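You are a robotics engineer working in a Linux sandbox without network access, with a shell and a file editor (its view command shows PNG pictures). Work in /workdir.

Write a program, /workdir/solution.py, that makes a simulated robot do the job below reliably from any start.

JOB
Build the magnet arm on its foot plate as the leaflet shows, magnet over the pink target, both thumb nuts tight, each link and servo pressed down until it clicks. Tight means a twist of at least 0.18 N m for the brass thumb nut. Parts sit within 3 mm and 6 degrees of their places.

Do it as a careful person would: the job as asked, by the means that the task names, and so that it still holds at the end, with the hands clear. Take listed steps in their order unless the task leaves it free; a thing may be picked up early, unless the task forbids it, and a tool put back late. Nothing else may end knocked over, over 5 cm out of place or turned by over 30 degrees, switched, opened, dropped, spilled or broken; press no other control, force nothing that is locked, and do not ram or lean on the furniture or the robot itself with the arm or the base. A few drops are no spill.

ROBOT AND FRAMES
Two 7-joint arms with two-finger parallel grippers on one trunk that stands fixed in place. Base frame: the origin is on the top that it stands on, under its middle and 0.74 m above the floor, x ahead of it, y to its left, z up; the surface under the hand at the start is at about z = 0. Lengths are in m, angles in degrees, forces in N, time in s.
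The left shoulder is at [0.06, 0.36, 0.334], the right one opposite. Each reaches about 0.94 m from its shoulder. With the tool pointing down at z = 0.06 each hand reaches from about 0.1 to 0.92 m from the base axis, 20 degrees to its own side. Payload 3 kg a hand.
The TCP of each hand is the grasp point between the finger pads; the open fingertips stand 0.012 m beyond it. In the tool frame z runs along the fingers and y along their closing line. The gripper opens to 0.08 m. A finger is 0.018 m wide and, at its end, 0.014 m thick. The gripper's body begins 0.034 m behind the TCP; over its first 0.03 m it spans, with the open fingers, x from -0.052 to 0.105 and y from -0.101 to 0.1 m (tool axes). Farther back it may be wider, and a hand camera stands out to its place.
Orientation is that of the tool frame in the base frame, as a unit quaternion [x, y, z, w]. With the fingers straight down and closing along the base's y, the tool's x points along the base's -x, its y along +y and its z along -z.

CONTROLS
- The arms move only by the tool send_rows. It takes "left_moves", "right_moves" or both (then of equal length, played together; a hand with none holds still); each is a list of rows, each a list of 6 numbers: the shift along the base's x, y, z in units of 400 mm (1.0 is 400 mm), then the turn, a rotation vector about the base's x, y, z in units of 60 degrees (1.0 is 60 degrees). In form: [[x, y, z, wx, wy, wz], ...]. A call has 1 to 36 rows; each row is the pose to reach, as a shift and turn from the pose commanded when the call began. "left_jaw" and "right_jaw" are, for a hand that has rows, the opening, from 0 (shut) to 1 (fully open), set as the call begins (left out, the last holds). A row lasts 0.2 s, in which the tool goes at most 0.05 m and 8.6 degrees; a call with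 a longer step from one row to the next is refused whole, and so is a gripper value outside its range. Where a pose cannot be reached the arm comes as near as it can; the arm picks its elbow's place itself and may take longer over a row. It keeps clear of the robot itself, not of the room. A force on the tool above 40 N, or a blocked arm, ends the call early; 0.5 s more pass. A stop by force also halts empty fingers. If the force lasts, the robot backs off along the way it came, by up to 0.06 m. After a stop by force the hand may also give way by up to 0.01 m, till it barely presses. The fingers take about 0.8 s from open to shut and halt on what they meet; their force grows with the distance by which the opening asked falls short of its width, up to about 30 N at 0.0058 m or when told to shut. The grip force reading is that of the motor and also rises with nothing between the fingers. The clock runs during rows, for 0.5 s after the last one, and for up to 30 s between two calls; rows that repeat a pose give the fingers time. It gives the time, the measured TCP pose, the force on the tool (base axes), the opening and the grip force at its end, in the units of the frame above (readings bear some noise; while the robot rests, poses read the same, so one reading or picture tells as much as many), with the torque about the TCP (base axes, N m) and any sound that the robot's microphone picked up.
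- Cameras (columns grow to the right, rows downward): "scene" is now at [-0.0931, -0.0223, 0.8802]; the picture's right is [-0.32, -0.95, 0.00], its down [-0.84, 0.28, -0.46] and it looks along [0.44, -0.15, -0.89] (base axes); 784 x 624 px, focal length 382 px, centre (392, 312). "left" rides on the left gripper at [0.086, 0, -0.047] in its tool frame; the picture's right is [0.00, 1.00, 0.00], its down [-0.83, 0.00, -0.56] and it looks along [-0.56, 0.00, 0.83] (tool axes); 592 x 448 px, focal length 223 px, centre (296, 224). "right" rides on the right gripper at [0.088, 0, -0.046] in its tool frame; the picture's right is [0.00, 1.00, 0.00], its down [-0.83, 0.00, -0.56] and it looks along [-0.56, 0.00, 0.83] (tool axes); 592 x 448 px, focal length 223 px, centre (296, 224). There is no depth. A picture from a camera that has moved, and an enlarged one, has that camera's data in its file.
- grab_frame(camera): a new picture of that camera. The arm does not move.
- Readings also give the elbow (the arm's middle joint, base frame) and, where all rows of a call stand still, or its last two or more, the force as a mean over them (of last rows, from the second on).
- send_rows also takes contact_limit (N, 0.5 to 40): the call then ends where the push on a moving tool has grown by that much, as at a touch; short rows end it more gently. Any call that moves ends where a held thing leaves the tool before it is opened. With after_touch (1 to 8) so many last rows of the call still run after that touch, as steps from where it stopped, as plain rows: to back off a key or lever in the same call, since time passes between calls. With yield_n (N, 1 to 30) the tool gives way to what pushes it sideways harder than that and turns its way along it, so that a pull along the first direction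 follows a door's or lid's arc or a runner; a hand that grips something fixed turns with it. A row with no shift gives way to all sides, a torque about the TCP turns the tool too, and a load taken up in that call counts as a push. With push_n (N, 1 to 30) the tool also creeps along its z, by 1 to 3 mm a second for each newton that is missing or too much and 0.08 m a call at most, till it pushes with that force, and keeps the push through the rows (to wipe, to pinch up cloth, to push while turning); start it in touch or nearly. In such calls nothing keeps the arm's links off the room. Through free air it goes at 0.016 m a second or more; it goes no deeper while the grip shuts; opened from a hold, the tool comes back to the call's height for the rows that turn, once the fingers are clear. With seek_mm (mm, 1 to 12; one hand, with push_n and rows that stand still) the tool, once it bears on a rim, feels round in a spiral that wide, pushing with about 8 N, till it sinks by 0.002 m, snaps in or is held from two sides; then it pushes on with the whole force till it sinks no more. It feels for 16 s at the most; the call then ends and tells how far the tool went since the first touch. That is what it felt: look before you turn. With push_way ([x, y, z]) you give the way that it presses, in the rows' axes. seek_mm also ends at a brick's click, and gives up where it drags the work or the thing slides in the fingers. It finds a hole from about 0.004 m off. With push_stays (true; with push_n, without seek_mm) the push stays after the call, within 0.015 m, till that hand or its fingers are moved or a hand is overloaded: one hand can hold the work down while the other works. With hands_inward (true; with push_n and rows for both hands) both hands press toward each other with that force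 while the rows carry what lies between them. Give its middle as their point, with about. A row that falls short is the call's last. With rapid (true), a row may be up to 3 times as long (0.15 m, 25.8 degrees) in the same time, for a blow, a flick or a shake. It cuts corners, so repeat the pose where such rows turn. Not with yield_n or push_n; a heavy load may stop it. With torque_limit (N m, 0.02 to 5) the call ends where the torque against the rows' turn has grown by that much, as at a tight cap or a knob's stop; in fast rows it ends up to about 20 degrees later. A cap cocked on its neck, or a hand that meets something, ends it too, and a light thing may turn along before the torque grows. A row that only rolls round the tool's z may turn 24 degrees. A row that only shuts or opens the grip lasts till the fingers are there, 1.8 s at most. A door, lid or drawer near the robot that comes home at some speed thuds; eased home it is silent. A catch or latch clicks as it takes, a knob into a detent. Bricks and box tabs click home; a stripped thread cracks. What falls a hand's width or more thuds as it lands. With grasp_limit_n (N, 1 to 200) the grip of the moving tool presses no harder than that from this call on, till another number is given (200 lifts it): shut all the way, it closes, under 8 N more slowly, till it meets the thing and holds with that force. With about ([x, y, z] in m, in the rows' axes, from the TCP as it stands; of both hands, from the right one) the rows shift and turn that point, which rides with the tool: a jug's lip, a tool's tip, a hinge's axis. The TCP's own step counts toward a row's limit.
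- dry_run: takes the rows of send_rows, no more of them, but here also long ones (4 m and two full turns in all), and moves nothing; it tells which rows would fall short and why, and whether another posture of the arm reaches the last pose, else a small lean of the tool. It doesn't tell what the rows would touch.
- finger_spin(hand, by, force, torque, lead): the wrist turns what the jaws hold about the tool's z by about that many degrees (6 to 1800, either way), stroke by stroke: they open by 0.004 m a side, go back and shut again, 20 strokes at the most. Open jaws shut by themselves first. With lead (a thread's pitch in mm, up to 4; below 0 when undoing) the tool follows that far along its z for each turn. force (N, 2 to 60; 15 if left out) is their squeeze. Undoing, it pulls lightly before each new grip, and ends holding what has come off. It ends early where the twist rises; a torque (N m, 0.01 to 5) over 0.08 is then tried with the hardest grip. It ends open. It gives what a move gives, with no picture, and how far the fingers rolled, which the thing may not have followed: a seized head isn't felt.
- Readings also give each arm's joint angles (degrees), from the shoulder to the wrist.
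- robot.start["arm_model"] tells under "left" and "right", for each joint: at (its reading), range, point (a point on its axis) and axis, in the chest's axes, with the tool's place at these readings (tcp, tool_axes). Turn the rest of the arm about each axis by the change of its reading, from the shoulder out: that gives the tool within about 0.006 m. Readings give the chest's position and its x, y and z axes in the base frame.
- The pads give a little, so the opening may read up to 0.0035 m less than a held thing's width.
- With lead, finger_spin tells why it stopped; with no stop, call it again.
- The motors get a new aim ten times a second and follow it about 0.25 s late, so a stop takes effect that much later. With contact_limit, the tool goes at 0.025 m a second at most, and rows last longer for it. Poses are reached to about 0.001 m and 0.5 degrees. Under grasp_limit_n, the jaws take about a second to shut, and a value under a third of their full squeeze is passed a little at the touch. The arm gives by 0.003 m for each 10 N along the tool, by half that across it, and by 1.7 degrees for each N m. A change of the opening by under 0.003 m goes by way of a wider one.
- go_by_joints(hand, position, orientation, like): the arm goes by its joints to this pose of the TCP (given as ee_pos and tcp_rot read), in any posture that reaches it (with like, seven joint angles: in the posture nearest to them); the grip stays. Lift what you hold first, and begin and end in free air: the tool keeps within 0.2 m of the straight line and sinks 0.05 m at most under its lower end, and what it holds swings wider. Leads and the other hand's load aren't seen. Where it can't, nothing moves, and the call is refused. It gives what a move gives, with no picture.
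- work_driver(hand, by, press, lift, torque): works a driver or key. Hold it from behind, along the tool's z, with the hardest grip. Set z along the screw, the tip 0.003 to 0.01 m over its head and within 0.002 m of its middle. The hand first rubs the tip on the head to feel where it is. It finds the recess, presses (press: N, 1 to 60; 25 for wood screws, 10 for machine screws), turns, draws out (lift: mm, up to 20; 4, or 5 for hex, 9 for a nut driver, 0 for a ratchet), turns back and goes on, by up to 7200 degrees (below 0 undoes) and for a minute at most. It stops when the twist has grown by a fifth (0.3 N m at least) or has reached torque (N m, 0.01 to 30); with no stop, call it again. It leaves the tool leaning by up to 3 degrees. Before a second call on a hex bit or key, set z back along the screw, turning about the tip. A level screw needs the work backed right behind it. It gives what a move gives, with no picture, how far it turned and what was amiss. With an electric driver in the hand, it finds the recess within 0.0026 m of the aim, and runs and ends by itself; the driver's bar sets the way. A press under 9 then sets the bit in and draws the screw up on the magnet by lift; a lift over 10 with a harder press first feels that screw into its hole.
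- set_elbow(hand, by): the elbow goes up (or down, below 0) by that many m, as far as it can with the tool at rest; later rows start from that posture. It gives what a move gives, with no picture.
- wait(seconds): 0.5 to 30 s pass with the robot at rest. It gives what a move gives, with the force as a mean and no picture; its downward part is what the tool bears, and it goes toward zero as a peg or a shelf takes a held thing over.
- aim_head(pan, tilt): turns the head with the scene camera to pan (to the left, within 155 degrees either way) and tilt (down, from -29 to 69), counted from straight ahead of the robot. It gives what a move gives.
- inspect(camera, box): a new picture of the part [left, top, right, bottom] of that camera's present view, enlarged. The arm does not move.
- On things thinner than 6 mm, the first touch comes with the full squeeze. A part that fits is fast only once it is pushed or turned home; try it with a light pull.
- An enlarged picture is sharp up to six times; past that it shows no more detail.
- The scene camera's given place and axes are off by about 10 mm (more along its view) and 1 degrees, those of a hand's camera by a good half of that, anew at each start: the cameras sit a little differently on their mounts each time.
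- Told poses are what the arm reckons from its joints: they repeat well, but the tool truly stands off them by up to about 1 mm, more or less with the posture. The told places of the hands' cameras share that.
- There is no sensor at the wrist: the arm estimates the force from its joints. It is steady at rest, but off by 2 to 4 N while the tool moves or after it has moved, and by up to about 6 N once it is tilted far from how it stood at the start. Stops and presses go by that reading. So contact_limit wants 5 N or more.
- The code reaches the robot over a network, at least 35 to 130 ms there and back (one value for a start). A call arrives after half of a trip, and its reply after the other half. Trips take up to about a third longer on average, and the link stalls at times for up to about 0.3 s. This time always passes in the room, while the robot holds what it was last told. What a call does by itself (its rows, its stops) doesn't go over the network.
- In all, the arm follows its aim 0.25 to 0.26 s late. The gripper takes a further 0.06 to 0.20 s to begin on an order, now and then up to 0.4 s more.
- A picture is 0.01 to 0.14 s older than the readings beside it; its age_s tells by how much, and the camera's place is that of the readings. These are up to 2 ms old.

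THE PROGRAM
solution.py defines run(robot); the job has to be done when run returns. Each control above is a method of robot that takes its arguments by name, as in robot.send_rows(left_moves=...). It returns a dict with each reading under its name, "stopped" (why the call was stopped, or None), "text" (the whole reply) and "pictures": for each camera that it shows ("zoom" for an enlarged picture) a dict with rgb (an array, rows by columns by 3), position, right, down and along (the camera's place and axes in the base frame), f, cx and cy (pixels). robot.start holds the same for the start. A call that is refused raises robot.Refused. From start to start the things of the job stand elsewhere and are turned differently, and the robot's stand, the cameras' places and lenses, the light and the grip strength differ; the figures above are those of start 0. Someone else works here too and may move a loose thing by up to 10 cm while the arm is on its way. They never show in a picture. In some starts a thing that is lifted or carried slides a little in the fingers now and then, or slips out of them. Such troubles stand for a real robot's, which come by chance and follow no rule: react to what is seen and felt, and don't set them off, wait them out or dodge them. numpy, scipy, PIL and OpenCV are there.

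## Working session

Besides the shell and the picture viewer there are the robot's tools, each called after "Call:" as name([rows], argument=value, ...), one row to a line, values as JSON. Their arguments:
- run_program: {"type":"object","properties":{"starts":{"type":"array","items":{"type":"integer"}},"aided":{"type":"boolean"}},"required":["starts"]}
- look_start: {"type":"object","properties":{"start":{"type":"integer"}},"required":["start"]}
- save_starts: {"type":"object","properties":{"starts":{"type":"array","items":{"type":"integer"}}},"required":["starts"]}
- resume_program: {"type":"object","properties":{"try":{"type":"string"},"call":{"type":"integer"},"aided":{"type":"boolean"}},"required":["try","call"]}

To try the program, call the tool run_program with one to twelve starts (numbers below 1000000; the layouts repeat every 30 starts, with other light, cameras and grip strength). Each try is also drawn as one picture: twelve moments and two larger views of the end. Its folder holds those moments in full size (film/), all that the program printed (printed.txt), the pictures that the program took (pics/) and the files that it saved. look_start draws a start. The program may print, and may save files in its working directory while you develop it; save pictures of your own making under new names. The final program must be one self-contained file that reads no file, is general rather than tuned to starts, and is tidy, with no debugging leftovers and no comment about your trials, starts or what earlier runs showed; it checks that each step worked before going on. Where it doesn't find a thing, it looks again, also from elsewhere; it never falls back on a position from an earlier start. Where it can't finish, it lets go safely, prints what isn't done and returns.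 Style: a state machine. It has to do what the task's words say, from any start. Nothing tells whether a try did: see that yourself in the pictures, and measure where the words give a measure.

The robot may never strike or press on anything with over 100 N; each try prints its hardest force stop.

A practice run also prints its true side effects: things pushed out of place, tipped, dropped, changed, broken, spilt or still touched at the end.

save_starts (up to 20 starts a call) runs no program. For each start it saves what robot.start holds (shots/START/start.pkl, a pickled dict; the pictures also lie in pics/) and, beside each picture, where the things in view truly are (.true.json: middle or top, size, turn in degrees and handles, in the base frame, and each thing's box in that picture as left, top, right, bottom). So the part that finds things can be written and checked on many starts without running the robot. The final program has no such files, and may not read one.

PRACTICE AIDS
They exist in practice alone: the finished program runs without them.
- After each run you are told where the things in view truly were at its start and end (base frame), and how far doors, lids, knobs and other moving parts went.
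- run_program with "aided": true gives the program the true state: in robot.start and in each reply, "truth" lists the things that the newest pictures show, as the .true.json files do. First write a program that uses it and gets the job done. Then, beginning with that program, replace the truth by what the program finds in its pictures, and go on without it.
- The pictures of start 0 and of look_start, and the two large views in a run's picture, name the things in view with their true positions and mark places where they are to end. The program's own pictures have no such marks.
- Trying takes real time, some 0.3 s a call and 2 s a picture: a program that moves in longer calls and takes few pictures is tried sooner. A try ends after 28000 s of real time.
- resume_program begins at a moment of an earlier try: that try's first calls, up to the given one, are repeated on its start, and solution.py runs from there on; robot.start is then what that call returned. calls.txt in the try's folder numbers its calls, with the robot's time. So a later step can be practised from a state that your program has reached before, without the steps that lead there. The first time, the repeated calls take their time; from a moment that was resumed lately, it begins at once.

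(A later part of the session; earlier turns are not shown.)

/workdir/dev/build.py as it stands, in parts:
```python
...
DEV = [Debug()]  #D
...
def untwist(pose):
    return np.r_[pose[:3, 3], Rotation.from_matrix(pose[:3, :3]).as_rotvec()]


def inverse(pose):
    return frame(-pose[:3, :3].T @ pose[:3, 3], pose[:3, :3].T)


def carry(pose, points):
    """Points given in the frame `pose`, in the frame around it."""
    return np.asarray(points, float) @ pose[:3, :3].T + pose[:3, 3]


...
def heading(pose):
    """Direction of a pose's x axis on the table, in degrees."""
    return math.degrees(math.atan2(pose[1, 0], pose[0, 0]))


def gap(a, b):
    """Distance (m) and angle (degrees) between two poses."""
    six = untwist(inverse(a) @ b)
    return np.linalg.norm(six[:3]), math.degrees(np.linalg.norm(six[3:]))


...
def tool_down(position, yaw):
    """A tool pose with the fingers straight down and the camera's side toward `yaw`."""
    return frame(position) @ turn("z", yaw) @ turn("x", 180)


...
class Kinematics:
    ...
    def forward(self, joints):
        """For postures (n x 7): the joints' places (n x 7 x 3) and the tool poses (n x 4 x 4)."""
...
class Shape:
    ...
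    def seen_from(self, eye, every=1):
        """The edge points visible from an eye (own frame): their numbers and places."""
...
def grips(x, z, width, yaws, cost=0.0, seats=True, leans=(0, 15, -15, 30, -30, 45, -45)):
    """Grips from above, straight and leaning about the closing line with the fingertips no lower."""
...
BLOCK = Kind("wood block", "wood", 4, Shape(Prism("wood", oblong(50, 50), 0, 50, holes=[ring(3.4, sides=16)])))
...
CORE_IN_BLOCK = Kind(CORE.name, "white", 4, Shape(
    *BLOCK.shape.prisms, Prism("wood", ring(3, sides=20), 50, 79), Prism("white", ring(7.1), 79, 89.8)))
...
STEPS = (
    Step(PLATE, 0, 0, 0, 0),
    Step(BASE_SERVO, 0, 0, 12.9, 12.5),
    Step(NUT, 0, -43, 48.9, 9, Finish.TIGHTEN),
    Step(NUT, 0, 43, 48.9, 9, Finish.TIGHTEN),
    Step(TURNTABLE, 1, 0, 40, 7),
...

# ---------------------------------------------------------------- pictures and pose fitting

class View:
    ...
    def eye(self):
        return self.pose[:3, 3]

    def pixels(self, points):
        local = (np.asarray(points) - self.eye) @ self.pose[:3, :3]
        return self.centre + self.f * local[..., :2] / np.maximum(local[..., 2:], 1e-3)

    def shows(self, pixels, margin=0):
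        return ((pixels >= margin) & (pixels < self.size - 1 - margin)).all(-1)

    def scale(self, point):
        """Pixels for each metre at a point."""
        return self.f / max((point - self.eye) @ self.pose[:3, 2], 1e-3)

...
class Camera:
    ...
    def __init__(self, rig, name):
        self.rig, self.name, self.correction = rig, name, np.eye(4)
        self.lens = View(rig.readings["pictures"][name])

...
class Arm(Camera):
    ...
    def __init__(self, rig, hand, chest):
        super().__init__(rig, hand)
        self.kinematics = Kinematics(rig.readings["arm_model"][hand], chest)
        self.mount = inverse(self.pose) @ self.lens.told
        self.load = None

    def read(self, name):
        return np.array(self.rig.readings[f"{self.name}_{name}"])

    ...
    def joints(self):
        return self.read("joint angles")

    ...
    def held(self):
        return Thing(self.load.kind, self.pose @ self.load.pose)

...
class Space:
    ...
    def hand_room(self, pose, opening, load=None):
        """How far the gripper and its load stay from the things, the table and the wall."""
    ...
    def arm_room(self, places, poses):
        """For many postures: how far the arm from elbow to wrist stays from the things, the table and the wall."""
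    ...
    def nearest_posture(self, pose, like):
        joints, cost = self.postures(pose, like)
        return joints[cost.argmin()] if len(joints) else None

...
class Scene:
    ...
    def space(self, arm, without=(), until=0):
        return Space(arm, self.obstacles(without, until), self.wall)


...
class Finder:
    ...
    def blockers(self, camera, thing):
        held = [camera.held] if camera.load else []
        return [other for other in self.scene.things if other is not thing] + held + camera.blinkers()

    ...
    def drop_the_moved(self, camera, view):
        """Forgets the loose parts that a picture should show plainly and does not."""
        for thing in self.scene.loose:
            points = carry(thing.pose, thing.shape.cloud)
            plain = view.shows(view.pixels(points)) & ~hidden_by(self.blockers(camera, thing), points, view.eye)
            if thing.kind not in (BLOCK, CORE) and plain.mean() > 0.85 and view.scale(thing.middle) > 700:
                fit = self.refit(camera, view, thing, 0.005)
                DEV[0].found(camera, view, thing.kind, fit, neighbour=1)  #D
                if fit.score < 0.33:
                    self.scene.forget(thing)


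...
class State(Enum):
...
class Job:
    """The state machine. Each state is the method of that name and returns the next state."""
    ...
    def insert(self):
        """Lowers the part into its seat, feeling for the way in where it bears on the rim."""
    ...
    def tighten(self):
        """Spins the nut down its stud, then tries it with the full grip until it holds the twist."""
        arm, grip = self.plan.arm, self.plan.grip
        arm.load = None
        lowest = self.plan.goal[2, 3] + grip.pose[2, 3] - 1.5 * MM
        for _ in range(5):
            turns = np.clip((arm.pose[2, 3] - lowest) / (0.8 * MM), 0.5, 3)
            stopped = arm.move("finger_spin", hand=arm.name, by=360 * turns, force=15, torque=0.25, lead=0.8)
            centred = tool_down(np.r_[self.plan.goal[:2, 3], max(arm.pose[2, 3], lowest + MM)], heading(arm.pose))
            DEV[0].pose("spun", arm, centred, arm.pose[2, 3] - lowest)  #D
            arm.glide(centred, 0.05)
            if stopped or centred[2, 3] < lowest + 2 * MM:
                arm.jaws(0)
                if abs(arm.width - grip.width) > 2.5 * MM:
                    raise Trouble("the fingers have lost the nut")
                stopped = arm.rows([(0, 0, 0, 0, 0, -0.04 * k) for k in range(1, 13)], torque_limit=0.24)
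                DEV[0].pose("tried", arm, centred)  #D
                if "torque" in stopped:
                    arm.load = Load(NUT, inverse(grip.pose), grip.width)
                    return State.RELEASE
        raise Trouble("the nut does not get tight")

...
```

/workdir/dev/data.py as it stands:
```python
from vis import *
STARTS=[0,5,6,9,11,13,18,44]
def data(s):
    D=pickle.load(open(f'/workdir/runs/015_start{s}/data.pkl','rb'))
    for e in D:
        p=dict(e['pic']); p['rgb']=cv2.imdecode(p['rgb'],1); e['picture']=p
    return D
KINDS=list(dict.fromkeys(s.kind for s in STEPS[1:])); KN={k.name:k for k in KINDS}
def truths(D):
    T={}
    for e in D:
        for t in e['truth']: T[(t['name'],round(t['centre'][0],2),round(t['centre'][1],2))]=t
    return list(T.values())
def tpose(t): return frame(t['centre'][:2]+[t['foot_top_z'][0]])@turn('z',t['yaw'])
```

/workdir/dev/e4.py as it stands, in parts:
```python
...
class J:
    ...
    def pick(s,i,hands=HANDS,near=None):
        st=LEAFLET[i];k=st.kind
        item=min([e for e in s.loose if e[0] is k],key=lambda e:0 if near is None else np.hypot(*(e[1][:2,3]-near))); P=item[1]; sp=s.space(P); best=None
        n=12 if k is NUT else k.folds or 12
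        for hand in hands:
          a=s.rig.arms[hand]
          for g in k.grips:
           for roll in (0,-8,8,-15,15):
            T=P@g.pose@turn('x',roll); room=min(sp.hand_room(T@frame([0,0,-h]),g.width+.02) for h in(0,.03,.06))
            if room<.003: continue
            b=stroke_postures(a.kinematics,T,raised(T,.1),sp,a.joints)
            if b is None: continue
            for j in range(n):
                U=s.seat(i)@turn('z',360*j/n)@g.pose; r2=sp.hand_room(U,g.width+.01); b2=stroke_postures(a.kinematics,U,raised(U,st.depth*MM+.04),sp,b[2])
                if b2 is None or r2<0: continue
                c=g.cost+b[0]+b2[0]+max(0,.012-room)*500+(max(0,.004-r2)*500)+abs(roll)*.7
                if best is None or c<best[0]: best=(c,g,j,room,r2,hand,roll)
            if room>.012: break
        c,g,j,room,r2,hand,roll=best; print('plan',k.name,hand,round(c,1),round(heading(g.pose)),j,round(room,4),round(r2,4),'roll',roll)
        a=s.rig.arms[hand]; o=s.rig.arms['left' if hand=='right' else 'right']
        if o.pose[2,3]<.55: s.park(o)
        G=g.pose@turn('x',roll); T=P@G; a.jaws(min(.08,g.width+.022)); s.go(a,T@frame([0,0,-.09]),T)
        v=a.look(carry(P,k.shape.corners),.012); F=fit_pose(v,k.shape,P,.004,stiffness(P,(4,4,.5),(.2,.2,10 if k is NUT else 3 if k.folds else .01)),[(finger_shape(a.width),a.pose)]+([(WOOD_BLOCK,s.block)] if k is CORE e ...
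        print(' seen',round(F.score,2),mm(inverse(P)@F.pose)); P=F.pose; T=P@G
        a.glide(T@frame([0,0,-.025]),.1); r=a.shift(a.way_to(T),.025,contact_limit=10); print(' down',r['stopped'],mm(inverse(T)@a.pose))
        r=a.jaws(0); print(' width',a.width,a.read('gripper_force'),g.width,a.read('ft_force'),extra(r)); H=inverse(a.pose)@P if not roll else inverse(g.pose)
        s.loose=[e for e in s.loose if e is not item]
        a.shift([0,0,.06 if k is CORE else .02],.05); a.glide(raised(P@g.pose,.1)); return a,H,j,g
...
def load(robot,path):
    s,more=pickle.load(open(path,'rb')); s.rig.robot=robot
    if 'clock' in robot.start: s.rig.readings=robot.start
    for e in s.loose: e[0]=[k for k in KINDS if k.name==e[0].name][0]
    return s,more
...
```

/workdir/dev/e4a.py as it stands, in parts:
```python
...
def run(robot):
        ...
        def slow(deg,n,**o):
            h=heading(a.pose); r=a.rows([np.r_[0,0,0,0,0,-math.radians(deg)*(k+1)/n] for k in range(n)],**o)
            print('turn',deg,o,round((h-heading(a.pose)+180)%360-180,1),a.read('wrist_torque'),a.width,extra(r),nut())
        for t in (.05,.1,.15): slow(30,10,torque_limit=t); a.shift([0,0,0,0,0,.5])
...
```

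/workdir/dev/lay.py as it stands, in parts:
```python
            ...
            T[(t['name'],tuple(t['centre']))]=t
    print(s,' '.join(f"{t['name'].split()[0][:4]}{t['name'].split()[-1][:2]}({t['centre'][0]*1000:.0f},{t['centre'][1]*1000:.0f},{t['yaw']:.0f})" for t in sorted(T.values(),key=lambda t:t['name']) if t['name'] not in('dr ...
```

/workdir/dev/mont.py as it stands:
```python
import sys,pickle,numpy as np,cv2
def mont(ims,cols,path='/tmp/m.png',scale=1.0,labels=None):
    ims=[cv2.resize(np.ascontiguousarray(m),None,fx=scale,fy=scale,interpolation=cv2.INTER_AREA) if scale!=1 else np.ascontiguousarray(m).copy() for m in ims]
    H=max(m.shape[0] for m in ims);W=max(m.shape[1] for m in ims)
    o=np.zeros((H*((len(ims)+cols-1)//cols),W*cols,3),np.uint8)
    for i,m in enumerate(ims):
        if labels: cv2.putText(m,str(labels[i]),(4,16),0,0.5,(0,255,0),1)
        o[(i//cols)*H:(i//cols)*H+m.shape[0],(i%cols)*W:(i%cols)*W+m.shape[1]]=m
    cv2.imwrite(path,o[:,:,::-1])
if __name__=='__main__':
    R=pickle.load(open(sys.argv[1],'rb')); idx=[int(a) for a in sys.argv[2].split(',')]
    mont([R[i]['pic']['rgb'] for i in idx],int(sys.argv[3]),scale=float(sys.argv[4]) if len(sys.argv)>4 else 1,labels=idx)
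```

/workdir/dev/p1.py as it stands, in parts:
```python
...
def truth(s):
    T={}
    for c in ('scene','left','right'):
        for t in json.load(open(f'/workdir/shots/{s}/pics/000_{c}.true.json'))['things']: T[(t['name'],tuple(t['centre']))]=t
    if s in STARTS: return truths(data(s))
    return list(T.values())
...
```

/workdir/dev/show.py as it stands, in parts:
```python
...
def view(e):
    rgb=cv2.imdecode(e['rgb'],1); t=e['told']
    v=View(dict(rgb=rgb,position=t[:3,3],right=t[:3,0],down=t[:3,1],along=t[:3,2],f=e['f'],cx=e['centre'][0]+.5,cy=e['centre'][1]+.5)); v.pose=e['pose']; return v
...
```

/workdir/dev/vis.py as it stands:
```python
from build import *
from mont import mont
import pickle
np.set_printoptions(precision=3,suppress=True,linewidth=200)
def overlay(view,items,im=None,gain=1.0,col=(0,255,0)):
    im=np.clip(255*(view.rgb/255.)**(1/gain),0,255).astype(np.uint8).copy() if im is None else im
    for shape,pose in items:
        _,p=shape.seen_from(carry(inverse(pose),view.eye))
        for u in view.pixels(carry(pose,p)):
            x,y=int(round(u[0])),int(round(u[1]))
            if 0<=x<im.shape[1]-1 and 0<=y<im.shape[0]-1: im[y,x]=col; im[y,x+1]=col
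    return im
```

```bash
cd /workdir; cat dev/p1.py; cat dev/p2.py
```

```text
from data import *
import json,sys,time
from multiprocessing import Pool
def truth(s):
    T={}
    for c in ('scene','left','right'):
        for t in json.load(open(f'/workdir/shots/{s}/pics/000_{c}.true.json'))['things']: T[(t['name'],tuple(t['centre']))]=t
    if s in STARTS: return truths(data(s))
    return list(T.values())
class Fake:
    class Refused(Exception): pass
    def __init__(s,st): s.start=dict(st); s.r=dict(st,stopped=None,text=''); s.n=0
    def put(s,h,T,j): s.r=dict(s.r); s.r[h+'_ee_pos']=T[:3,3]; s.r[h+'_tcp_rot']=Rotation.from_matrix(T[:3,:3]).as_quat(); s.r[h+'_joint angles']=j; return s.r
    def go_by_joints(s,hand,position,orientation,like): s.n+=1; return s.put(hand,frame(position,Rotation.from_quat(orientation).as_matrix()),np.array(like))
    def send_rows(s,**k):
        for a in s.rig.arms:
            if a.name+'_moves' in k:
                w=np.array(k[a.name+'_moves'][-1])*np.repeat([.4,math.pi/3],3); T=a.pose; T=frame(T[:3,3]+w[:3],Rotation.from_rotvec(w[3:]).as_matrix()@T[:3,:3]); J=a.kinematics.postures(T)
                if not len(J): raise s.Refused('unreachable')
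                s.put(a.name,T,J[np.abs(J-a.joints).max(1).argmin()])
                if a.name+'_jaw' in k: s.r[a.name+'_grip_width']=k[a.name+'_jaw']*.08
        return s.r
def world(s):
    R=Fake(pickle.load(open(f'/workdir/shots/{s}/start.pkl','rb'))); j=Job(R); R.rig=j.rig; sc=j.scene; T=truth(s)
    for a in j.rig.arms: a.glide(raised(a.pose,.08))
    j.park_both()
    ly=[t for t in T if t['name']=='magnet arm leaflet'][0]['centre'][1]; ty=pickle.load(open('ty.pkl','rb'))[s]
    sc.built=[Thing(PLATE,frame([.355,ty,0])@turn('z',-90))]; sc.wall=ty-.61; sc.bare[:]=(Ground.X[:,None]>0.0)&(Ground.X[:,None]<.6)&(Ground.Y>sc.wall)&(Ground.Y<.5)
    for t in T:
        if t['name'] in KN: sc.loose.append(Thing(KN[t['name']],tpose(t)))
        elif 'wood' in t['name']: sc.loose.append(Thing(BLOCK,tpose(t)))
        elif 'leaflet' in t['name']: sc.leaflets.append(Thing(CARD,tpose(t)@frame([0,-.0965,0])))

    return j,R
OFF=.168
def one(s):
    j,R=world(s); sc=j.scene; out=[]; t0=time.process_time(); fails=0
    while len(sc.built)<len(STEPS):
        n=len(sc.built)
        if STEPS[n].kind in sc.missing() and not any(t.kind is STEPS[n].kind for t in sc.loose): sc.built.append(Thing(STEPS[n].kind,sc.seat(n))); out.append('-'); continue
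        p=None
        try:
            j.choose(); p=j.plan; a,th,g=p.arm,p.thing,p.grip
            j.free_space(a); pose,acc=j.pick_access(sc.space(a,[th])); a.jaws(g.opening); sc.space(a).travel(backed(pose,APPROACH),acc.joints); a.glide(pose)
            a.jaws(g.width); sc.forget(th); a.load=Load(th.kind,inverse(g.pose),g.width); a.shift(lift_of(th.kind)*UP); sp=sc.space(a); sp.travel(*j.sight_line(sp,j.tool_at_goal())); a.glide(j.tool_at_goal()); j.let_go()
            (sc.built if p.step else sc.loose).append(Thing(th.kind,p.goal))
            lean=round(math.degrees(math.acos(min(1,-g.pose[2,2]))))
            out.append(f"{'' if p.step else 'MOVE'}{th.kind.name.split()[0][:4]}:{a.name[0]}{p.cost:.0f}"+(f'/{lean}' if lean else ''))
        except Trouble as e:
            out.append(f'[{STEPS[n].kind.name}: {e}]'); fails+=1
            if p:
                j.planner.dislike(p); p.arm.load=None
                if p.thing not in sc.loose: sc.loose.append(p.thing)
                p.arm.shift(.05*UP)
            if not p or fails>6:
                sc.forget([t for t in sc.loose if t.kind is STEPS[n].kind][0]); sc.built.append(Thing(STEPS[n].kind,sc.seat(n)))
        if len(out)>30: break
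    return f'{s} {time.process_time()-t0:.0f}s hops {R.n} '+' '.join(out)
if __name__=='__main__':
    if sys.argv[1:]==['off']:
        C=pickle.load(open('cams.pkl','rb'))
        for s in STARTS: print(C[s]['plate'][:2,3],C[s]['plate'][1,3]-[t for t in truths(data(s)) if t['name']=='magnet arm leaflet'][0]['centre'][1])
    else:
      with Pool(2) as p:
        for r in p.imap(one,[int(a) for a in sys.argv[1:]] or range(20)): print(r,flush=True)
from p1 import *
def why(s,kind):
    j,R=world(s); sc=j.scene; th=[t for t in sc.loose if t.kind is kind][0]; n=sc.step_of(th); print('==',s,kind.name,th.pose[:2,3],round(heading(th.pose)),'tower',sc.built[0].pose[1,3],'cost now/later',j.planner.pick_cost(th),j.planner.pick_cost(th,n))
    print('  near',[(o.kind.name[:9],o.middle[:2].round(2).tolist()) for o in sc.loose if o is not th and math.dist(o.middle,th.middle)<.15 and sc.step_of(o)>n])
    sp=j.planner.spaces([th],n); row=[]
    for g in kind.grips:
        T=th.pose@g.pose; lean=round(math.degrees(math.asin(g.pose[2,0])))
        if abs(lean)>30: continue
        f=lambda a:'-' if a is None else round(a.cost)
        row.append(f"y{round(heading(g.pose))}/{lean}: room {sp[0].hand_room(T,g.opening)*1000:.0f} n{[len(x.postures(T)[0]) for x in sp]}of{[len(x.kinematics.postures(T)) for x in sp]} pick{[f(x.access(T,backed(T,.09),g.opening)) for x in sp]} put{[f(x.access(U@g.pose,raised(U@g.pose,hover_over(STEPS[n])),g.opening)) for x in sp for U in kind.alike(sc.seat(n))[:2]]}".replace("'","").replace(', ',','))
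    print('  '+'\n  '.join(row))
if __name__=='__main__':
    for s,k in ((0,YELLOW_LINK),(1,BRACKET),(2,YELLOW_LINK),(6,YELLOW_LINK),(8,BRACKET),(11,BRACKET),(12,YELLOW_LINK),(17,BRACKET),(6,RED_LINK)): why(s,k)
```

```bash
cd /workdir; cat dev/data.py; grep -n "def tpose" -A12 dev/*.py | head -40; df -h /workdir | tail -1; nproc; free -g | head -2; cat runs/017_start3/pics/012_zoom.json
```

```text
from vis import *
STARTS=[0,5,6,9,11,13,18,44]
def data(s):
    D=pickle.load(open(f'/workdir/runs/015_start{s}/data.pkl','rb'))
    for e in D:
        p=dict(e['pic']); p['rgb']=cv2.imdecode(p['rgb'],1); e['picture']=p
    return D
KINDS=list(dict.fromkeys(s.kind for s in STEPS[1:])); KN={k.name:k for k in KINDS}
def truths(D):
    T={}
    for e in D:
        for t in e['truth']: T[(t['name'],round(t['centre'][0],2),round(t['centre'][1],2))]=t
    return list(T.values())
def tpose(t): return frame(t['centre'][:2]+[t['foot_top_z'][0]])@turn('z',t['yaw'])
dev/data.py:14:def tpose(t): return frame(t['centre'][:2]+[t['foot_top_z'][0]])@turn('z',t['yaw'])
/dev/vda        252G  2.1G   80G   3% /
2
               total        used        free      shared  buff/cache   available
Mem:               3           0           3           0           0           3
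{"position": [0.401, 0.0579, 0.5004], "right": [1.0, 0.0026, 0.0018], "down": [-0.0018, 0.0015, 1.0], "along": [0.0026, -1.0, 0.0015], "f": 471.4, "cx": 296.0, "cy": 195.5, "age_s": 0.118}
```

```bash
cd /workdir; cat > dev/dbg.py <<'EOF'
from build import *
import build, pickle, time, traceback, os, zlib, io, resource
np.set_printoptions(precision=2,suppress=True,linewidth=220)
NAMED={}
for k,v in vars(build).items():
    if isinstance(v,Kind):
        NAMED[k]=v; NAMED[k+'.shape']=v.shape
        for i,g in enumerate(v.grips): NAMED[f'{k}.{i}']=g
for i,s in enumerate(STEPS): NAMED[f'step{i}']=s
IDS={id(v):k for k,v in NAMED.items()}
def dumps(job):
    class P(pickle.Pickler):
        def persistent_id(s,o):
            if o is job.rig.robot: return 'robot'
            if isinstance(o,np.ndarray) and o.ndim==3 and o.shape[0]>200 and o.shape[2]==3: return 'none'
            return IDS.get(id(o))
    b=io.BytesIO(); P(b).dump(job); return zlib.compress(b.getvalue(),1)
def loads(data,robot):
    class U(pickle.Unpickler):
        def persistent_load(s,k): return robot if k=='robot' else None if k=='none' else NAMED[k]
    return U(io.BytesIO(zlib.decompress(data))).load()
def overlay(view,items,im=None,col=(0,255,0)):
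    im=view.rgb.copy() if im is None else im
    for shape,pose in items:
        _,p=shape.seen_from(carry(inverse(pose),view.eye),2)
        u=np.round(view.pixels(carry(pose,p))).astype(int); u=u[view.shows(u,1)]
        im[u[:,1],u[:,0]]=col; im[u[:,1],u[:,0]+1]=col
    return im
def fmt(x):
    if isinstance(x,(float,np.floating)): return f'{x:.3g}'
    if isinstance(x,np.ndarray): return np.array2string(x,precision=3 if np.abs(x).max(initial=0)<1 else 1,separator=',').replace(' ','')
    if isinstance(x,(list,tuple)): return '['+','.join(map(fmt,x))+']'
    return str(x)
class Log(Debug):
    def __init__(s,robot,n=0,stop=None):
        s.f=open('log.txt','w'); s.n=n; s.truth=robot.start.get('truth') or []; s.r=robot.start; s.stop=stop; s.job=None; s.k=0; s.short=[]; s.cpu=time.process_time()
        os.makedirs('ck',exist_ok=True); os.makedirs('ov',exist_ok=True); s.rec=open('rec.pkl','wb'); s.save(0,'start',{},robot.start)
    def save(s,n,control,args,reply):
        if reply: reply=dict(reply,pictures={k:{a:b for a,b in v.items() if a!='rgb'} for k,v in (reply.get('pictures') or {}).items()})
        pickle.dump((n,control,args,reply),s.rec); s.rec.flush()
    def log(s,*a):
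        print(f"{s.n} {s.r['clock']:.0f}s",*map(fmt,a),file=s.f,flush=True)
        if a[0]=='TROUBLE': s.short.append(f'[{s.n} {a[1]}]')
    def call(s,control,args,reply):
        s.n+=1; s.save(s.n,control,args,reply)
        if reply is None: return s.log('  refused',control)
        if 'clock' in reply: s.r=reply
        if reply.get('truth') and reply.get('pictures'): s.truth=reply['truth']
        notes=[l for l in reply['text'].splitlines() if l.startswith('heard') or control in('finger_spin',) and ('roll' in l or 'turn' in l)]
        if reply.get('stopped') or notes: s.log('  ',control,{k:v for k,v in args.items() if 'moves' not in k and k not in('position','like','orientation')},reply.get('stopped'),*notes)
    def true(s,name,centre):
        T=s.truth['things'] if isinstance(s.truth,dict) else s.truth
        T=[t for t in T if t['name']==name]
        return min(T,key=lambda t:math.dist(t['centre'],centre)) if T else None
    def found(s,camera,view,kind,fit,**k):
        real={CORE_IN_BLOCK:BLOCK}.get(kind,kind); c=carry(fit.pose,real.shape.middle); t=s.true('drilled wood block' if real is BLOCK else kind.name,c); e=''
        if t:
            w=360/min(kind.folds,12); e=f"err {fmt((c-t['centre'])*1000)} yaw {(heading(fit.pose)-t['yaw']+w/2)%w-w/2:.1f}"+(f" truetilt {t['tilt']}" if t['tilt'] else '')
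        s.k+=1; name=f"{s.n:04d}_{s.k%10}_{kind.name.split()[0]}"
        s.log(' fit',camera.name,kind.name,f'score {fit.score:.2f} n{fit.count} px/mm {view.scale(c)/1000:.1f} at',c,f'{heading(fit.pose):.1f} tilt {math.degrees(math.acos(np.clip(fit.pose[2,2],-1,1))):.1f}',e,*[f'{a} {fmt(b)}' for a,b in k.items()])
        if 'neighbour' not in k or fit.score<.45: cv2.imwrite(f'ov/{name}.jpg',overlay(view,[(kind.shape,fit.pose)])[:,:,::-1],[1,92])
    def state(s,job,state):
        s.job=job; now=time.process_time(); s.log('==',state.name,f'(cpu {now-s.cpu:.1f})' if now-s.cpu>1.5 else '')
        open(f'ck/{s.n}_{state.name}.z','wb').write(dumps(job)); s.cpu=time.process_time()
        if s.stop and s.stop(job,state): raise SystemExit
    def plan(s,p):
        g=p.grip; t=f"{'' if p.step else 'MOVE '}{p.thing.kind.name} {p.arm.name} grip {p.thing.kind.grips.index(g) if g in p.thing.kind.grips else '?'} yaw {heading(g.pose):.0f} lean {math.degrees(math.asin(np.clip(g.pose[2,0],-1,1))):.0f} cost {p.cost:.1f}"
        s.log('PLAN',t,'from',p.thing.pose[:2,3],'to',p.goal[:3,3]); s.short.append(('' if p.step else 'MOVE-')+p.thing.kind.name.split()[0])
    def force(s,arm):
        return 'F '+fmt(arm.read('ft_force'))+' T '+fmt(arm.read('wrist_torque'))+f' w {arm.width*1000:.1f}'
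    def pose(s,tag,arm,pose,*a):
        s.log('  ',tag,'off',(arm.pose[:3,3]-pose[:3,3])*1000,f'{gap(arm.pose,pose)[1]:.1f}deg',s.force(arm),*a)
    def seat(s,tag,job):
        arm,g=job.plan.arm,job.plan.goal; h=arm.held.pose; six=untwist(inverse(g)@h)
        s.log('  ',tag,'off',(h[:3,3]-g[:3,3])*1000,'rot',np.degrees(six[3:]),s.force(arm))
def drive(robot,stop=None,resume=None,patch=None):
    n=int(os.path.basename(resume).split('_')[0]) if resume else 0
    L=DEV[0]=Log(robot,n,stop)
    try:
        if resume:
            job=loads(open(resume,'rb').read(),robot); job.rig.readings=robot.start if 'clock' in robot.start else job.rig.readings
            if patch: patch(job)
            job.run(State[os.path.basename(resume).split('_',1)[1][:-2]])
        else: Job(robot).run()
    except SystemExit: pass
    except Exception: traceback.print_exc(limit=-3,file=sys.stdout); traceback.print_exc(file=L.f)
    print(' '.join(L.short)[-900:],f"| built {len(L.job.scene.built)-1} t {L.r['clock']:.0f} calls {L.n} cpu {time.process_time():.0f} mem {resource.getrusage(0).ru_maxrss//1000}")
import sys
EOF
cat > dev/mk2.sh <<'EOF'
cd /workdir; cat src/[a-z]_*.py > dev/build.py
(echo "import sys,os; sys.dont_write_bytecode=True; sys.path.insert(0,'/workdir/dev'); os.environ['OMP_NUM_THREADS']=os.environ['OPENBLAS_NUM_THREADS']='1'"; echo "from dbg import *"; cat $1) > solution.py
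EOF
cat > dev/r1.py <<'EOF'
def run(robot): drive(robot,stop=lambda job,state: len(job.scene.built)>=2 or job.troubles.total()>3)
EOF
sed -i 's/held = \[camera.held\] if camera.load else \[\]/held = [camera.held] if camera.load else []/' src/j_scene.py
python - <<'EOF'
import re
p='/workdir/src/g_rig.py'; s=open(p).read()
s=s.replace("self.rig, self.name, self.correction = rig, name, np.eye(4)","self.rig, self.name, self.correction, self.load = rig, name, np.eye(4), None").replace("        self.load = None\n\n    def read","\n    def read")
open(p,'w').write(s)
EOF
sh dev/mk2.sh dev/r1.py; cd dev; python -B -c "import dbg"; python --version
```

```text
Python 3.13.15
```

Call:
run_program(starts=[0,3], aided=true)

```text
start 0: the program ran to its end; ended at 150 s after 99 calls; force stops 0; side effects: none; picture: runs/018_start0/film.png
truly, at the start (base frame, m): base servo middle [0.303, -0.005, 0.024], turned -155.0 degrees; red magnet coil middle [0.402, 0.169, 0.027], turned -78.0 degrees; steel magnet core middle [0.319, -0.598, 0.047], turned 117.0 degrees; brass thumb nut middle [0.458, -0.259, 0.008], turned -107.0 degrees; brass thumb nut middle [0.2, 0.061, 0.008], turned -145.0 degrees; grey turntable middle [0.439, -0.006, 0.011], turned -75.0 degrees; shoulder servo middle [0.2, -0.079, 0.026], turned 124.0 degrees; red link middle [0.429, -0.339, 0.055], turned -128.0 degrees; yellow link middle [0.238, -0.32, 0.018], turned -70.0 degrees; blue magnet bracket middle [0.355, -0.458, 0.006], turned -76.0 degrees; drilled wood block middle [0.319, -0.598, 0.025], turned -63.0 degrees; magnet arm leaflet middle [0.596, -0.276, 0.133], turned -89.0 degrees; gear drive leaflet middle [0.593, 0.25, 0.133], turned -90.0 degrees
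truly, at the end (base frame, m): base servo middle [0.354, -0.171, 0.037], turned -90.0 degrees; red magnet coil middle [0.402, 0.169, 0.027], turned -78.0 degrees; steel magnet core middle [0.319, -0.598, 0.047], turned 117.0 degrees; brass thumb nut middle [0.458, -0.259, 0.008], turned -107.0 degrees; brass thumb nut middle [0.2, 0.061, 0.008], turned -145.0 degrees; grey turntable middle [0.439, -0.006, 0.011], turned -75.0 degrees; shoulder servo middle [0.2, -0.079, 0.026], turned 124.0 degrees; red link middle [0.429, -0.339, 0.055], turned -128.0 degrees; elbow servo middle [0.203, -0.52, 0.021], turned 157.0 degrees; yellow link middle [0.174, -0.246, 0.018], turned -73.0 degrees; blue magnet bracket middle [0.355, -0.458, 0.006], turned -76.0 degrees; magnet arm leaflet middle [0.596, -0.276, 0.133], turned -89.0 degrees; red thumb nut middle [0.224, 0.241, 0.081], turned -90.0 degrees; black output gear middle [0.224, 0.241, 0.048], turned -90.0 degrees; drilled wood block middle [0.319, -0.598, 0.025], turned -63.0 degrees; blue bridge middle [0.224, 0.26, 0.052], turned -90.0 degrees
[11 there is no clear way for the left arm] base | built 1 t 150 calls 99 cpu 42 mem 430

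start 3: the program ran to its end; ended at 24 s after 12 calls; force stops 0; side effects: none; picture: runs/018_start3/film.png
truly, at the start (base frame, m): base servo middle [0.433, 0.021, 0.024], turned -102.0 degrees; red magnet coil middle [0.355, 0.286, 0.027], turned -167.0 degrees; steel magnet core middle [0.181, -0.16, 0.047], turned 102.0 degrees; brass thumb nut middle [0.245, 0.124, 0.008], turned -5.0 degrees; brass thumb nut middle [0.272, -0.016, 0.008], turned 23.0 degrees; grey turntable middle [0.265, -0.156, 0.011], turned -70.0 degrees; shoulder servo middle [0.178, 0.069, 0.026], turned 122.0 degrees; red link middle [0.29, -0.311, 0.055], turned -151.0 degrees; elbow servo middle [0.347, -0.196, 0.021], turned -21.0 degrees; yellow link middle [0.123, 0.174, 0.018], turned 11.0 degrees; blue magnet bracket middle [0.438, -0.288, 0.006], turned -177.0 degrees; magnet arm leaflet middle [0.587, -0.008, 0.133], turned -86.0 degrees
truly, at the end (base frame, m): base servo middle [0.433, 0.021, 0.024], turned -102.0 degrees; red magnet coil middle [0.355, 0.286, 0.027], turned -167.0 degrees; steel magnet core middle [0.181, -0.16, 0.047], turned 102.0 degrees; brass thumb nut middle [0.245, 0.124, 0.008], turned -5.0 degrees; brass thumb nut middle [0.272, -0.016, 0.008], turned 23.0 degrees; grey turntable middle [0.265, -0.156, 0.011], turned -70.0 degrees; shoulder servo middle [0.178, 0.069, 0.026], turned 122.0 degrees; red link middle [0.29, -0.311, 0.055], turned -151.0 degrees; elbow servo middle [0.347, -0.196, 0.021], turned -21.0 degrees; yellow link middle [0.123, 0.174, 0.018], turned 11.0 degrees; blue magnet bracket middle [0.438, -0.288, 0.006], turned -177.0 degrees; magnet arm leaflet middle [0.587, -0.008, 0.133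], turned -86.0 degrees; drilled wood block middle [0.181, -0.16, 0.025], turned -78.0 degrees
[12 there is no clear way for the left arm] [12 there is no clear way for the left arm] [12 there is no clear way for the left arm] [12 there is no clear way for the left arm] | built 0 t 23 calls 12 cpu 8 mem 209
```

```bash
cd /workdir; cat runs/018_start0/log.txt; echo; cat runs/018_start3/log.txt; ls runs/018_start0
```

```text
0 0s == SURVEY 
6 8s landmarks [[[0.488,0.24],-90],[[0.486,-0.288],-90]] -0.792
8 8s  fit scene foot plate score 0.78 n1011 px/mm 2.4 at [0.346,-0.228,0.022] -90.8 tilt 1.0  top 0.305 paint 0.305 spill 0
8 8s == CALIBRATE (cpu 5.1)
11 20s  fit left foot plate score 0.78 n1251 px/mm 1.6 at [0.352,-0.212,0.015] -89.7 tilt 0.2 
11 20s reconcile [4.6,5.,-12.9,-0.6,-1.4,-2.3,-10.6,6.5,-0.,-0.5,0.7,21.2] 1.5
11 20s TROUBLE there is no clear way for the left arm
11 20s == RECOVER 
11 20s == CALIBRATE 
14 26s  fit left foot plate score 0.79 n1240 px/mm 1.7 at [0.349,-0.217,0.029] -89.6 tilt 0.0 
14 26s reconcile [1.3,6.8,-11.6,-1.1,-1.6,-2.4,-3.2,1.8,-0.,-0.4,1.,-0.1] 1
17 30s  fit left foot plate score 0.78 n1312 px/mm 1.6 at [0.352,-0.214,0.029] -89.6 tilt 0.1 
17 30s reconcile [6.3,8.,-10.7,-1.3,-4.6,3.7,-2.5,-1.8,-0.,-0.6,0.5,-6.8] 1.7
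22 39s  fit left foot plate score 0.77 n1425 px/mm 1.9 at [0.362,-0.215,0.029] -90.0 tilt 0.3 
22 39s reconcile [1.4,1.9,-14.4,-3.2,-3.5,2.7,1.9,4.9,-0.,-1.7,1.9,-5.2] 2.5
24 43s  fit left foot plate score 0.78 n1325 px/mm 1.8 at [0.355,-0.218,0.028] -89.9 tilt 0.3 
24 43s reconcile [1.7,2.5,-14.4,-1.2,-5.,2.6,1.9,5.1,-0.,-2.1,0.2,-6.2] 3.4
24 43s == CALIBRATE 
30 53s  fit right foot plate score 0.75 n871 px/mm 2.7 at [0.351,-0.229,0.025] -89.9 tilt 0.1 
30 53s reconcile [-2.5,9.6,1.4,-2.4,-0.7,0.4,1.4,-0.5,-0.,0.,0.,0.5] 0.6
32 54s  fit right foot plate score 0.74 n813 px/mm 1.9 at [0.354,-0.22,0.029] -90.0 tilt 0.2 
32 54s reconcile [-2.6,10.2,2.,1.,-1.,2.4,1.2,-0.6,-0.,0.,-0.3,-1.6] 1.2
34 58s  fit right foot plate score 0.77 n1408 px/mm 1.7 at [0.354,-0.221,0.029] -90.2 tilt 0.4 
34 58s reconcile [-2.9,10.1,1.8,2.7,1.,4.2,1.7,-0.8,-0.,-0.9,-1.1,-2.7] 2.6
36 65s  fit right foot plate score 0.71 n2872 px/mm 2.1 at [0.353,-0.22,0.029] -90.2 tilt 0.2 
36 65s reconcile [-3.,10.,1.8,1.9,1.7,4.,1.7,-0.8,-0.,-0.6,-0.8,-2.5] 3.2
36 65s reconcile [3.9,5.4,-5.,14.3,-12.6,-6.8,-0.,0.,-0.,-0.,-0.,-0.2] 0.9
39 71s landmarks [[[0.498,0.254],-90],[[0.502,-0.282],-90]] -0.786
39 71s == SEARCH (cpu 3.5)
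41 71s  fit scene yellow link score 0.82 n1520 px/mm 2.6 at [0.173,-0.246,0.018] -73.3 tilt 0.4 err [-1.3,0.4,0.2] yaw -0.3 top 0.915 paint 0.953 spill 0
42 71s  fit scene red link score 0.74 n1478 px/mm 2.3 at [0.427,-0.34,0.055] 52.3 tilt 0.2 err [-1.6,-0.8,0.1] yaw 0.3 top 0.918 paint 0.873 spill 0
43 71s  fit scene base servo score 0.73 n1123 px/mm 2.4 at [0.303,-0.005,0.023] 24.4 tilt 0.2 err [0.377,-0.286,-0.683] yaw -0.6 top 0.888 paint 0.863 spill 0
44 71s  fit scene shoulder servo score 0.66 n705 px/mm 2.6 at [0.2,-0.079,0.025] 122.8 tilt 0.3 err [0.308,0.05,-0.976] yaw -1.2 top 0.697 paint 0.662 spill 0
45 71s  fit scene grey turntable score 0.77 n1115 px/mm 2.2 at [0.439,-0.007,0.01] 104.7 tilt 0.3 err [-0.142,-0.711,-0.691] yaw -0.3 top 0.87 paint 0.848 spill 0
46 71s  fit scene red magnet coil score 0.71 n181 px/mm 2.3 at [0.404,0.169,0.025] -0.0 tilt 0.7 err [1.5,0.1,-2.] yaw -12.0 top 0.647 paint 0.582 spill 0
47 71s  fit scene brass thumb nut score 0.62 n221 px/mm 2.2 at [0.458,-0.26,0.007] 0.0 tilt 0.2 err [-0.406,-0.963,-0.553] yaw -13.0 top 0.829 paint 0.819 spill 0
48 71s  fit scene brass thumb nut score 0.61 n222 px/mm 2.5 at [0.201,0.061,0.007] 0.0 tilt 0.1 err [0.97,0.354,-0.796] yaw -5.0 top 0.725 paint 0.903 spill 0
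49 71s  fit scene steel magnet core score 0.14 n415 px/mm 2.5 at [0.21,0.166,0.025] 89.9 tilt 0.7  top 0.485 paint 0.156 spill 0
50 71s  fit scene steel magnet core score 0.08 n337 px/mm 2.8 at [0.05,-0.252,0.025] 25.4 tilt 0.2  top 0.482 paint 0.272 spill 0
51 71s  fit scene steel magnet core score 0.09 n407 px/mm 2.6 at [0.153,-0.338,0.025] 18.2 tilt 0.1  top 0.208 paint 0.148 spill 0.0132
53 71s  fit scene blue magnet bracket score 0.83 n717 px/mm 2.3 at [0.354,-0.459,0.005] -76.0 tilt 0.4 err [-0.7,-1.,-0.6] yaw 0.0 top 0.729 paint 0.702 spill 0
54 71s  fit scene steel magnet core score 0.08 n337 px/mm 2.8 at [0.05,-0.252,0.025] 25.3 tilt 0.3  top 0.469 paint 0.268 spill 0
55 71s  fit scene steel magnet core score 0.67 n411 px/mm 2.4 at [0.317,-0.599,0.026] 27.1 tilt 0.1  top 0.243 paint 0.211 spill 0
57 71s  fit scene elbow servo score 0.21 n592 px/mm 2.5 at [0.211,0.24,0.021] 90.2 tilt 0.3  top 0.601 paint 0.481 spill 0.24
58 71s  fit scene elbow servo score 0.12 n580 px/mm 2.4 at [0.334,0.507,0.021] 23.2 tilt 0.3  top 0.324 paint 0.26 spill 0.272
61 71s  fit scene elbow servo score 0.18 n580 px/mm 2.3 at [0.409,0.654,0.021] 23.4 tilt 0.4  top 0.936 paint 0.869 spill 0.522
62 71s  fit scene elbow servo score 0.22 n592 px/mm 2.5 at [0.211,0.246,0.021] 89.9 tilt 0.1  top 0.609 paint 0.509 spill 0.238
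66 101s  fit right elbow servo score 0.19 n578 px/mm 3.2 at [0.219,0.259,0.021] 88.9 tilt 0.2 err [16.3,778.7,0.5] yaw -68.1 top 0.711 paint 0.614 spill 0.305
67 101s  fit right elbow servo score 0.70 n88 px/mm 4.5 at [0.525,0.111,0.021] 0.0 tilt 1.7 err [322.4,631.,-0.2] yaw 23.0 top 0.353 paint 0.0688 spill 0.0759
71 108s  fit right elbow servo score 0.72 n585 px/mm 2.8 at [0.2,-0.52,0.02] -22.9 tilt 0.1 err [-2.9,-0.1,-1.5] yaw 0.1 top 0.732 paint 0.716 spill 0
71 108s == CHOOSE (cpu 25.9)
71 108s PLAN base servo left grip 0 yaw 0 lean 0 cost 2.5 from [0.303,-0.005] to [0.354,-0.17,0.013]
71 108s == APPROACH (cpu 2.7)
76 125s  fit left base servo score 0.70 n299 px/mm 1.2 at [0.303,-0.004,0.024] 24.7 tilt 0.2 err [0.266,0.532,-0.146] yaw -0.3 neighbour 1
76 125s  fit left shoulder servo score 0.85 n122 px/mm 0.9 at [0.198,-0.08,0.025] 123.9 tilt 0.2 err [-2.3,-1.1,-1.4] yaw -0.1 neighbour 1
76 125s  fit left brass thumb nut score 0.72 n72 px/mm 1.0 at [0.199,0.062,0.007] 0.0 tilt 0.2 err [-1.2,1.2,-0.9] yaw -5.0 neighbour 1
77 125s  fit left base servo score 0.72 n894 px/mm 3.5 at [0.303,-0.004,0.024] 24.8 tilt 0.2 err [0.22,0.576,-0.083] yaw -0.2
79 127s  fit left base servo score 0.69 n886 px/mm 4.2 at [0.304,-0.004,0.024] 24.8 tilt 0.2 err [0.545,0.615,0.113] yaw -0.2
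79 127s == GRASP 
81 130s    down off [-0.355,0.189,-0.213] 0.3deg F [-0.3,-0.5,0.9] T [0.03,-0.13,0.06] w 46.0
82 132s    shut off [-0.355,0.189,-0.113] 0.3deg F [0.4,-0.2,1.] T [0.,-0.02,0.09] w 31.7 0.032
83 133s == ALIGN 
83 133s sight [-0.44,-0.52,-0.53,-0.64,-0.79,-0.89]
86 137s  fit left base servo score 0.65 n675 px/mm 2.7 at [0.319,-0.195,0.096] 89.9 tilt 0.1 err [0.63,0.663,0.372] yaw -0.1 moved [0.1,0.5,-0.3,3.4,-3.6,-0.7]
86 137s  fit left foot plate score 0.74 n654 px/mm 1.6 at [0.355,-0.219,0.029] -90.1 tilt 0.3  moved [-1.3,1.1,-0.2,-3.7,-2.4,0.6]
86 137s == INSERT 
89 140s  fit left base servo score 0.64 n675 px/mm 4.8 at [0.355,-0.169,0.057] 89.7 tilt 0.1 err [0.826,0.627,0.692] yaw -0.3 moved [0.3,-0.,-0.1,0.9,2.3,-1.5]
94 144s    over off [-0.3,-0.6,15.5] rot [-0.077,-0.249,0.285] F [-0.1,0.,-0.3] T [-0.04,0.04,0.13] w 31.7
95 146s    mouth off [0.,-0.3,6.4] rot [-0.077,-0.087,0.284] F [0.7,1.2,-0.2] T [-0.18,0.03,0.1] w 31.7
96 147s    send_rows {'contact_limit': 6} stopped in row 3 (left hand): the force on the tool changed by as much as was asked; the commanded pose now lies on the row's line, as far along as the tool got
96 147s    slide off [0.1,-0.8,1.1] rot [-0.077,-0.087,0.284] F [0.1,-0.6,0.7] T [-0.01,-0.07,0.07] w 31.7
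96 147s == PRESS 
96 147s == RELEASE 
99 150s  fit left base servo score 0.72 n849 px/mm 4.0 at [0.355,-0.17,0.037] 90.2 tilt 0.1 err [0.8,1.3,-0.2] yaw 0.2 moved [-0.8,0.,0.5,1.7,0.7,4.6]
99 150s == CHOOSE 

0 0s == SURVEY 
7 9s landmarks [[[0.496,0.004],-87],[[0.502,0.526],-90]] -0.504
9 9s  fit scene foot plate score 0.82 n956 px/mm 2.1 at [0.359,0.048,0.023] -89.5 tilt 0.7  top 0.307 paint 0.318 spill 0
9 9s == CALIBRATE (cpu 6.2)
12 23s  fit left foot plate score 0.80 n1284 px/mm 1.8 at [0.356,0.025,0.028] -90.0 tilt 0.5 
12 23s reconcile [-1.6,6.6,2.7,2.2,5.5,3.6,16.1,-0.7,-0.,0.6,1.,-7.3] 0.9
12 23s TROUBLE there is no clear way for the left arm
12 23s == RECOVER 
12 23s == CALIBRATE 
12 23s TROUBLE there is no clear way for the left arm
12 23s == RECOVER 
12 23s == CALIBRATE 
12 23s TROUBLE there is no clear way for the left arm
12 23s == RECOVER 
12 23s == CALIBRATE 
12 23s TROUBLE there is no clear way for the left arm
12 23s == RECOVER 
calls.txt
ck
film
film.png
log.txt
ov
pics
printed.txt
rec.pkl
solution.py
```

```bash
cd /workdir/dev; export OMP_NUM_THREADS=1 OPENBLAS_NUM_THREADS=1; cat > rep.py <<'EOF'
"""replay recorded replies offline: job,state=replay(run, 'ck name')"""
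from dbg import *
import glob,json
from mont import mont
class Done(BaseException): pass
class Replay:
    class Refused(Exception): pass
    def __init__(s,run,n):
        s.run=run; s.rec={}; f=open(f'{run}/rec.pkl','rb')
        try:
            while True: r=pickle.load(f); s.rec[r[0]]=r
        except EOFError: pass
        s.n=n; s.start=s.reply(min(s.rec))
    def reply(s,n):
        r=s.rec[n][3]
        if r is None: raise s.Refused('recorded')
        r=dict(r); r['pictures']={k:dict(v) for k,v in r['pictures'].items()}
        for k,v in r['pictures'].items():
            g=glob.glob(f'{s.run}/pics/{n+1 if n else 0:03d}_{k}.png')
            v['rgb']=cv2.imread(g[0])[:,:,::-1].copy() if g else None
        return r
    def __getattr__(s,control):
        def f(**k):
            s.n+=1
            if s.n not in s.rec or s.rec[s.n][1]!=control: raise Done(f'{s.n} wanted {control} {k}')
            return s.reply(s.n)
        return f
class Show(Log):
    def __init__(s,robot,n):
        s.f=sys.stdout; s.n=n; s.truth=[]; s.r={'clock':0}; s.short=[]; s.k=0; s.fits=[]
    def save(s,*a): pass
    def state(s,job,state): s.log('==',state.name)
    def found(s,camera,view,kind,fit,**k):
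        s.fits.append((view,kind,fit)); os.makedirs('/tmp/w/ov',exist_ok=True); d=os.getcwd(); os.chdir('/tmp/w'); Log.found(s,camera,view,kind,fit,**k); os.chdir(d)
def load(run,ck,show=True):
    run='/workdir/runs/'+run; n=int(ck.split('_')[0]); R=Replay(run,n)
    if show: DEV[0]=Show(R,n)
    return loads(open(f'{run}/ck/{ck}.z','rb').read(),R)
EOF
cat > a.py <<'EOF'
from rep import *
j=load('018_start3','12_CALIBRATE'); arm=j.rig.arms[0]; plate=j.scene.built[0]; sp=j.scene.space(arm)
print(arm.pose[:3,3],arm.joints, j.rig.arms[1].joints)
spot=carry(plate.pose,(0.05+.02,0,.16)); joints=sp.nearest_posture(tool_down(spot,180),PARKED); pose=tool_down(spot,180+joints[6]+45); J=np.r_[joints[:6],-45]
print(spot,J,gap(arm.kinematics.forward(J)[1][0],pose))
places,poses=arm.kinematics.forward(np.linspace(arm.joints,J,8)); print(sp.arm_room(places,poses),[round(sp.hand_room(p,.08),3) for p in poses], poses[:,2,3])
print(sp.hand_room(arm.pose,.08), [ (l.pose[:3,3]) for l in j.scene.leaflets])
EOF
python -B a.py; ls ../runs/018_start3/pics
```

```text
[ 0.36 -0.06  0.16] [ -25.    72.3   88.4  127.7  -76.6   77.8 -158. ] [  1.7 -28.5  -1.1 103.9  -0.5 104.5   0.6]
[0.36 0.01 0.16] [ 42.17   1.93   7.46 145.72  -0.47  32.36 -45.  ] (np.float64(8.93504290673214e-05), 169.99999952093427)
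[0.17 0.13 0.08 0.06 0.04 0.04 0.07 0.16] [np.float64(0.1), np.float64(0.092), np.float64(0.031), np.float64(-0.018), np.float64(-0.038), np.float64(0.006), np.float64(0.027), np.float64(0.1)] [0.16 0.09 0.05 0.03 0.03 0.05 0.1  0.16]
0.1 [array([0.5, 0. , 0. ]), array([0.5 , 0.53, 0.  ])]
000_left.json
000_left.png
000_right.json
000_right.png
000_scene.json
000_scene.png
008_scene.json
008_scene.png
009_zoom.json
009_zoom.png
010_zoom.json
010_zoom.png
015_zoom.json
015_zoom.png
```

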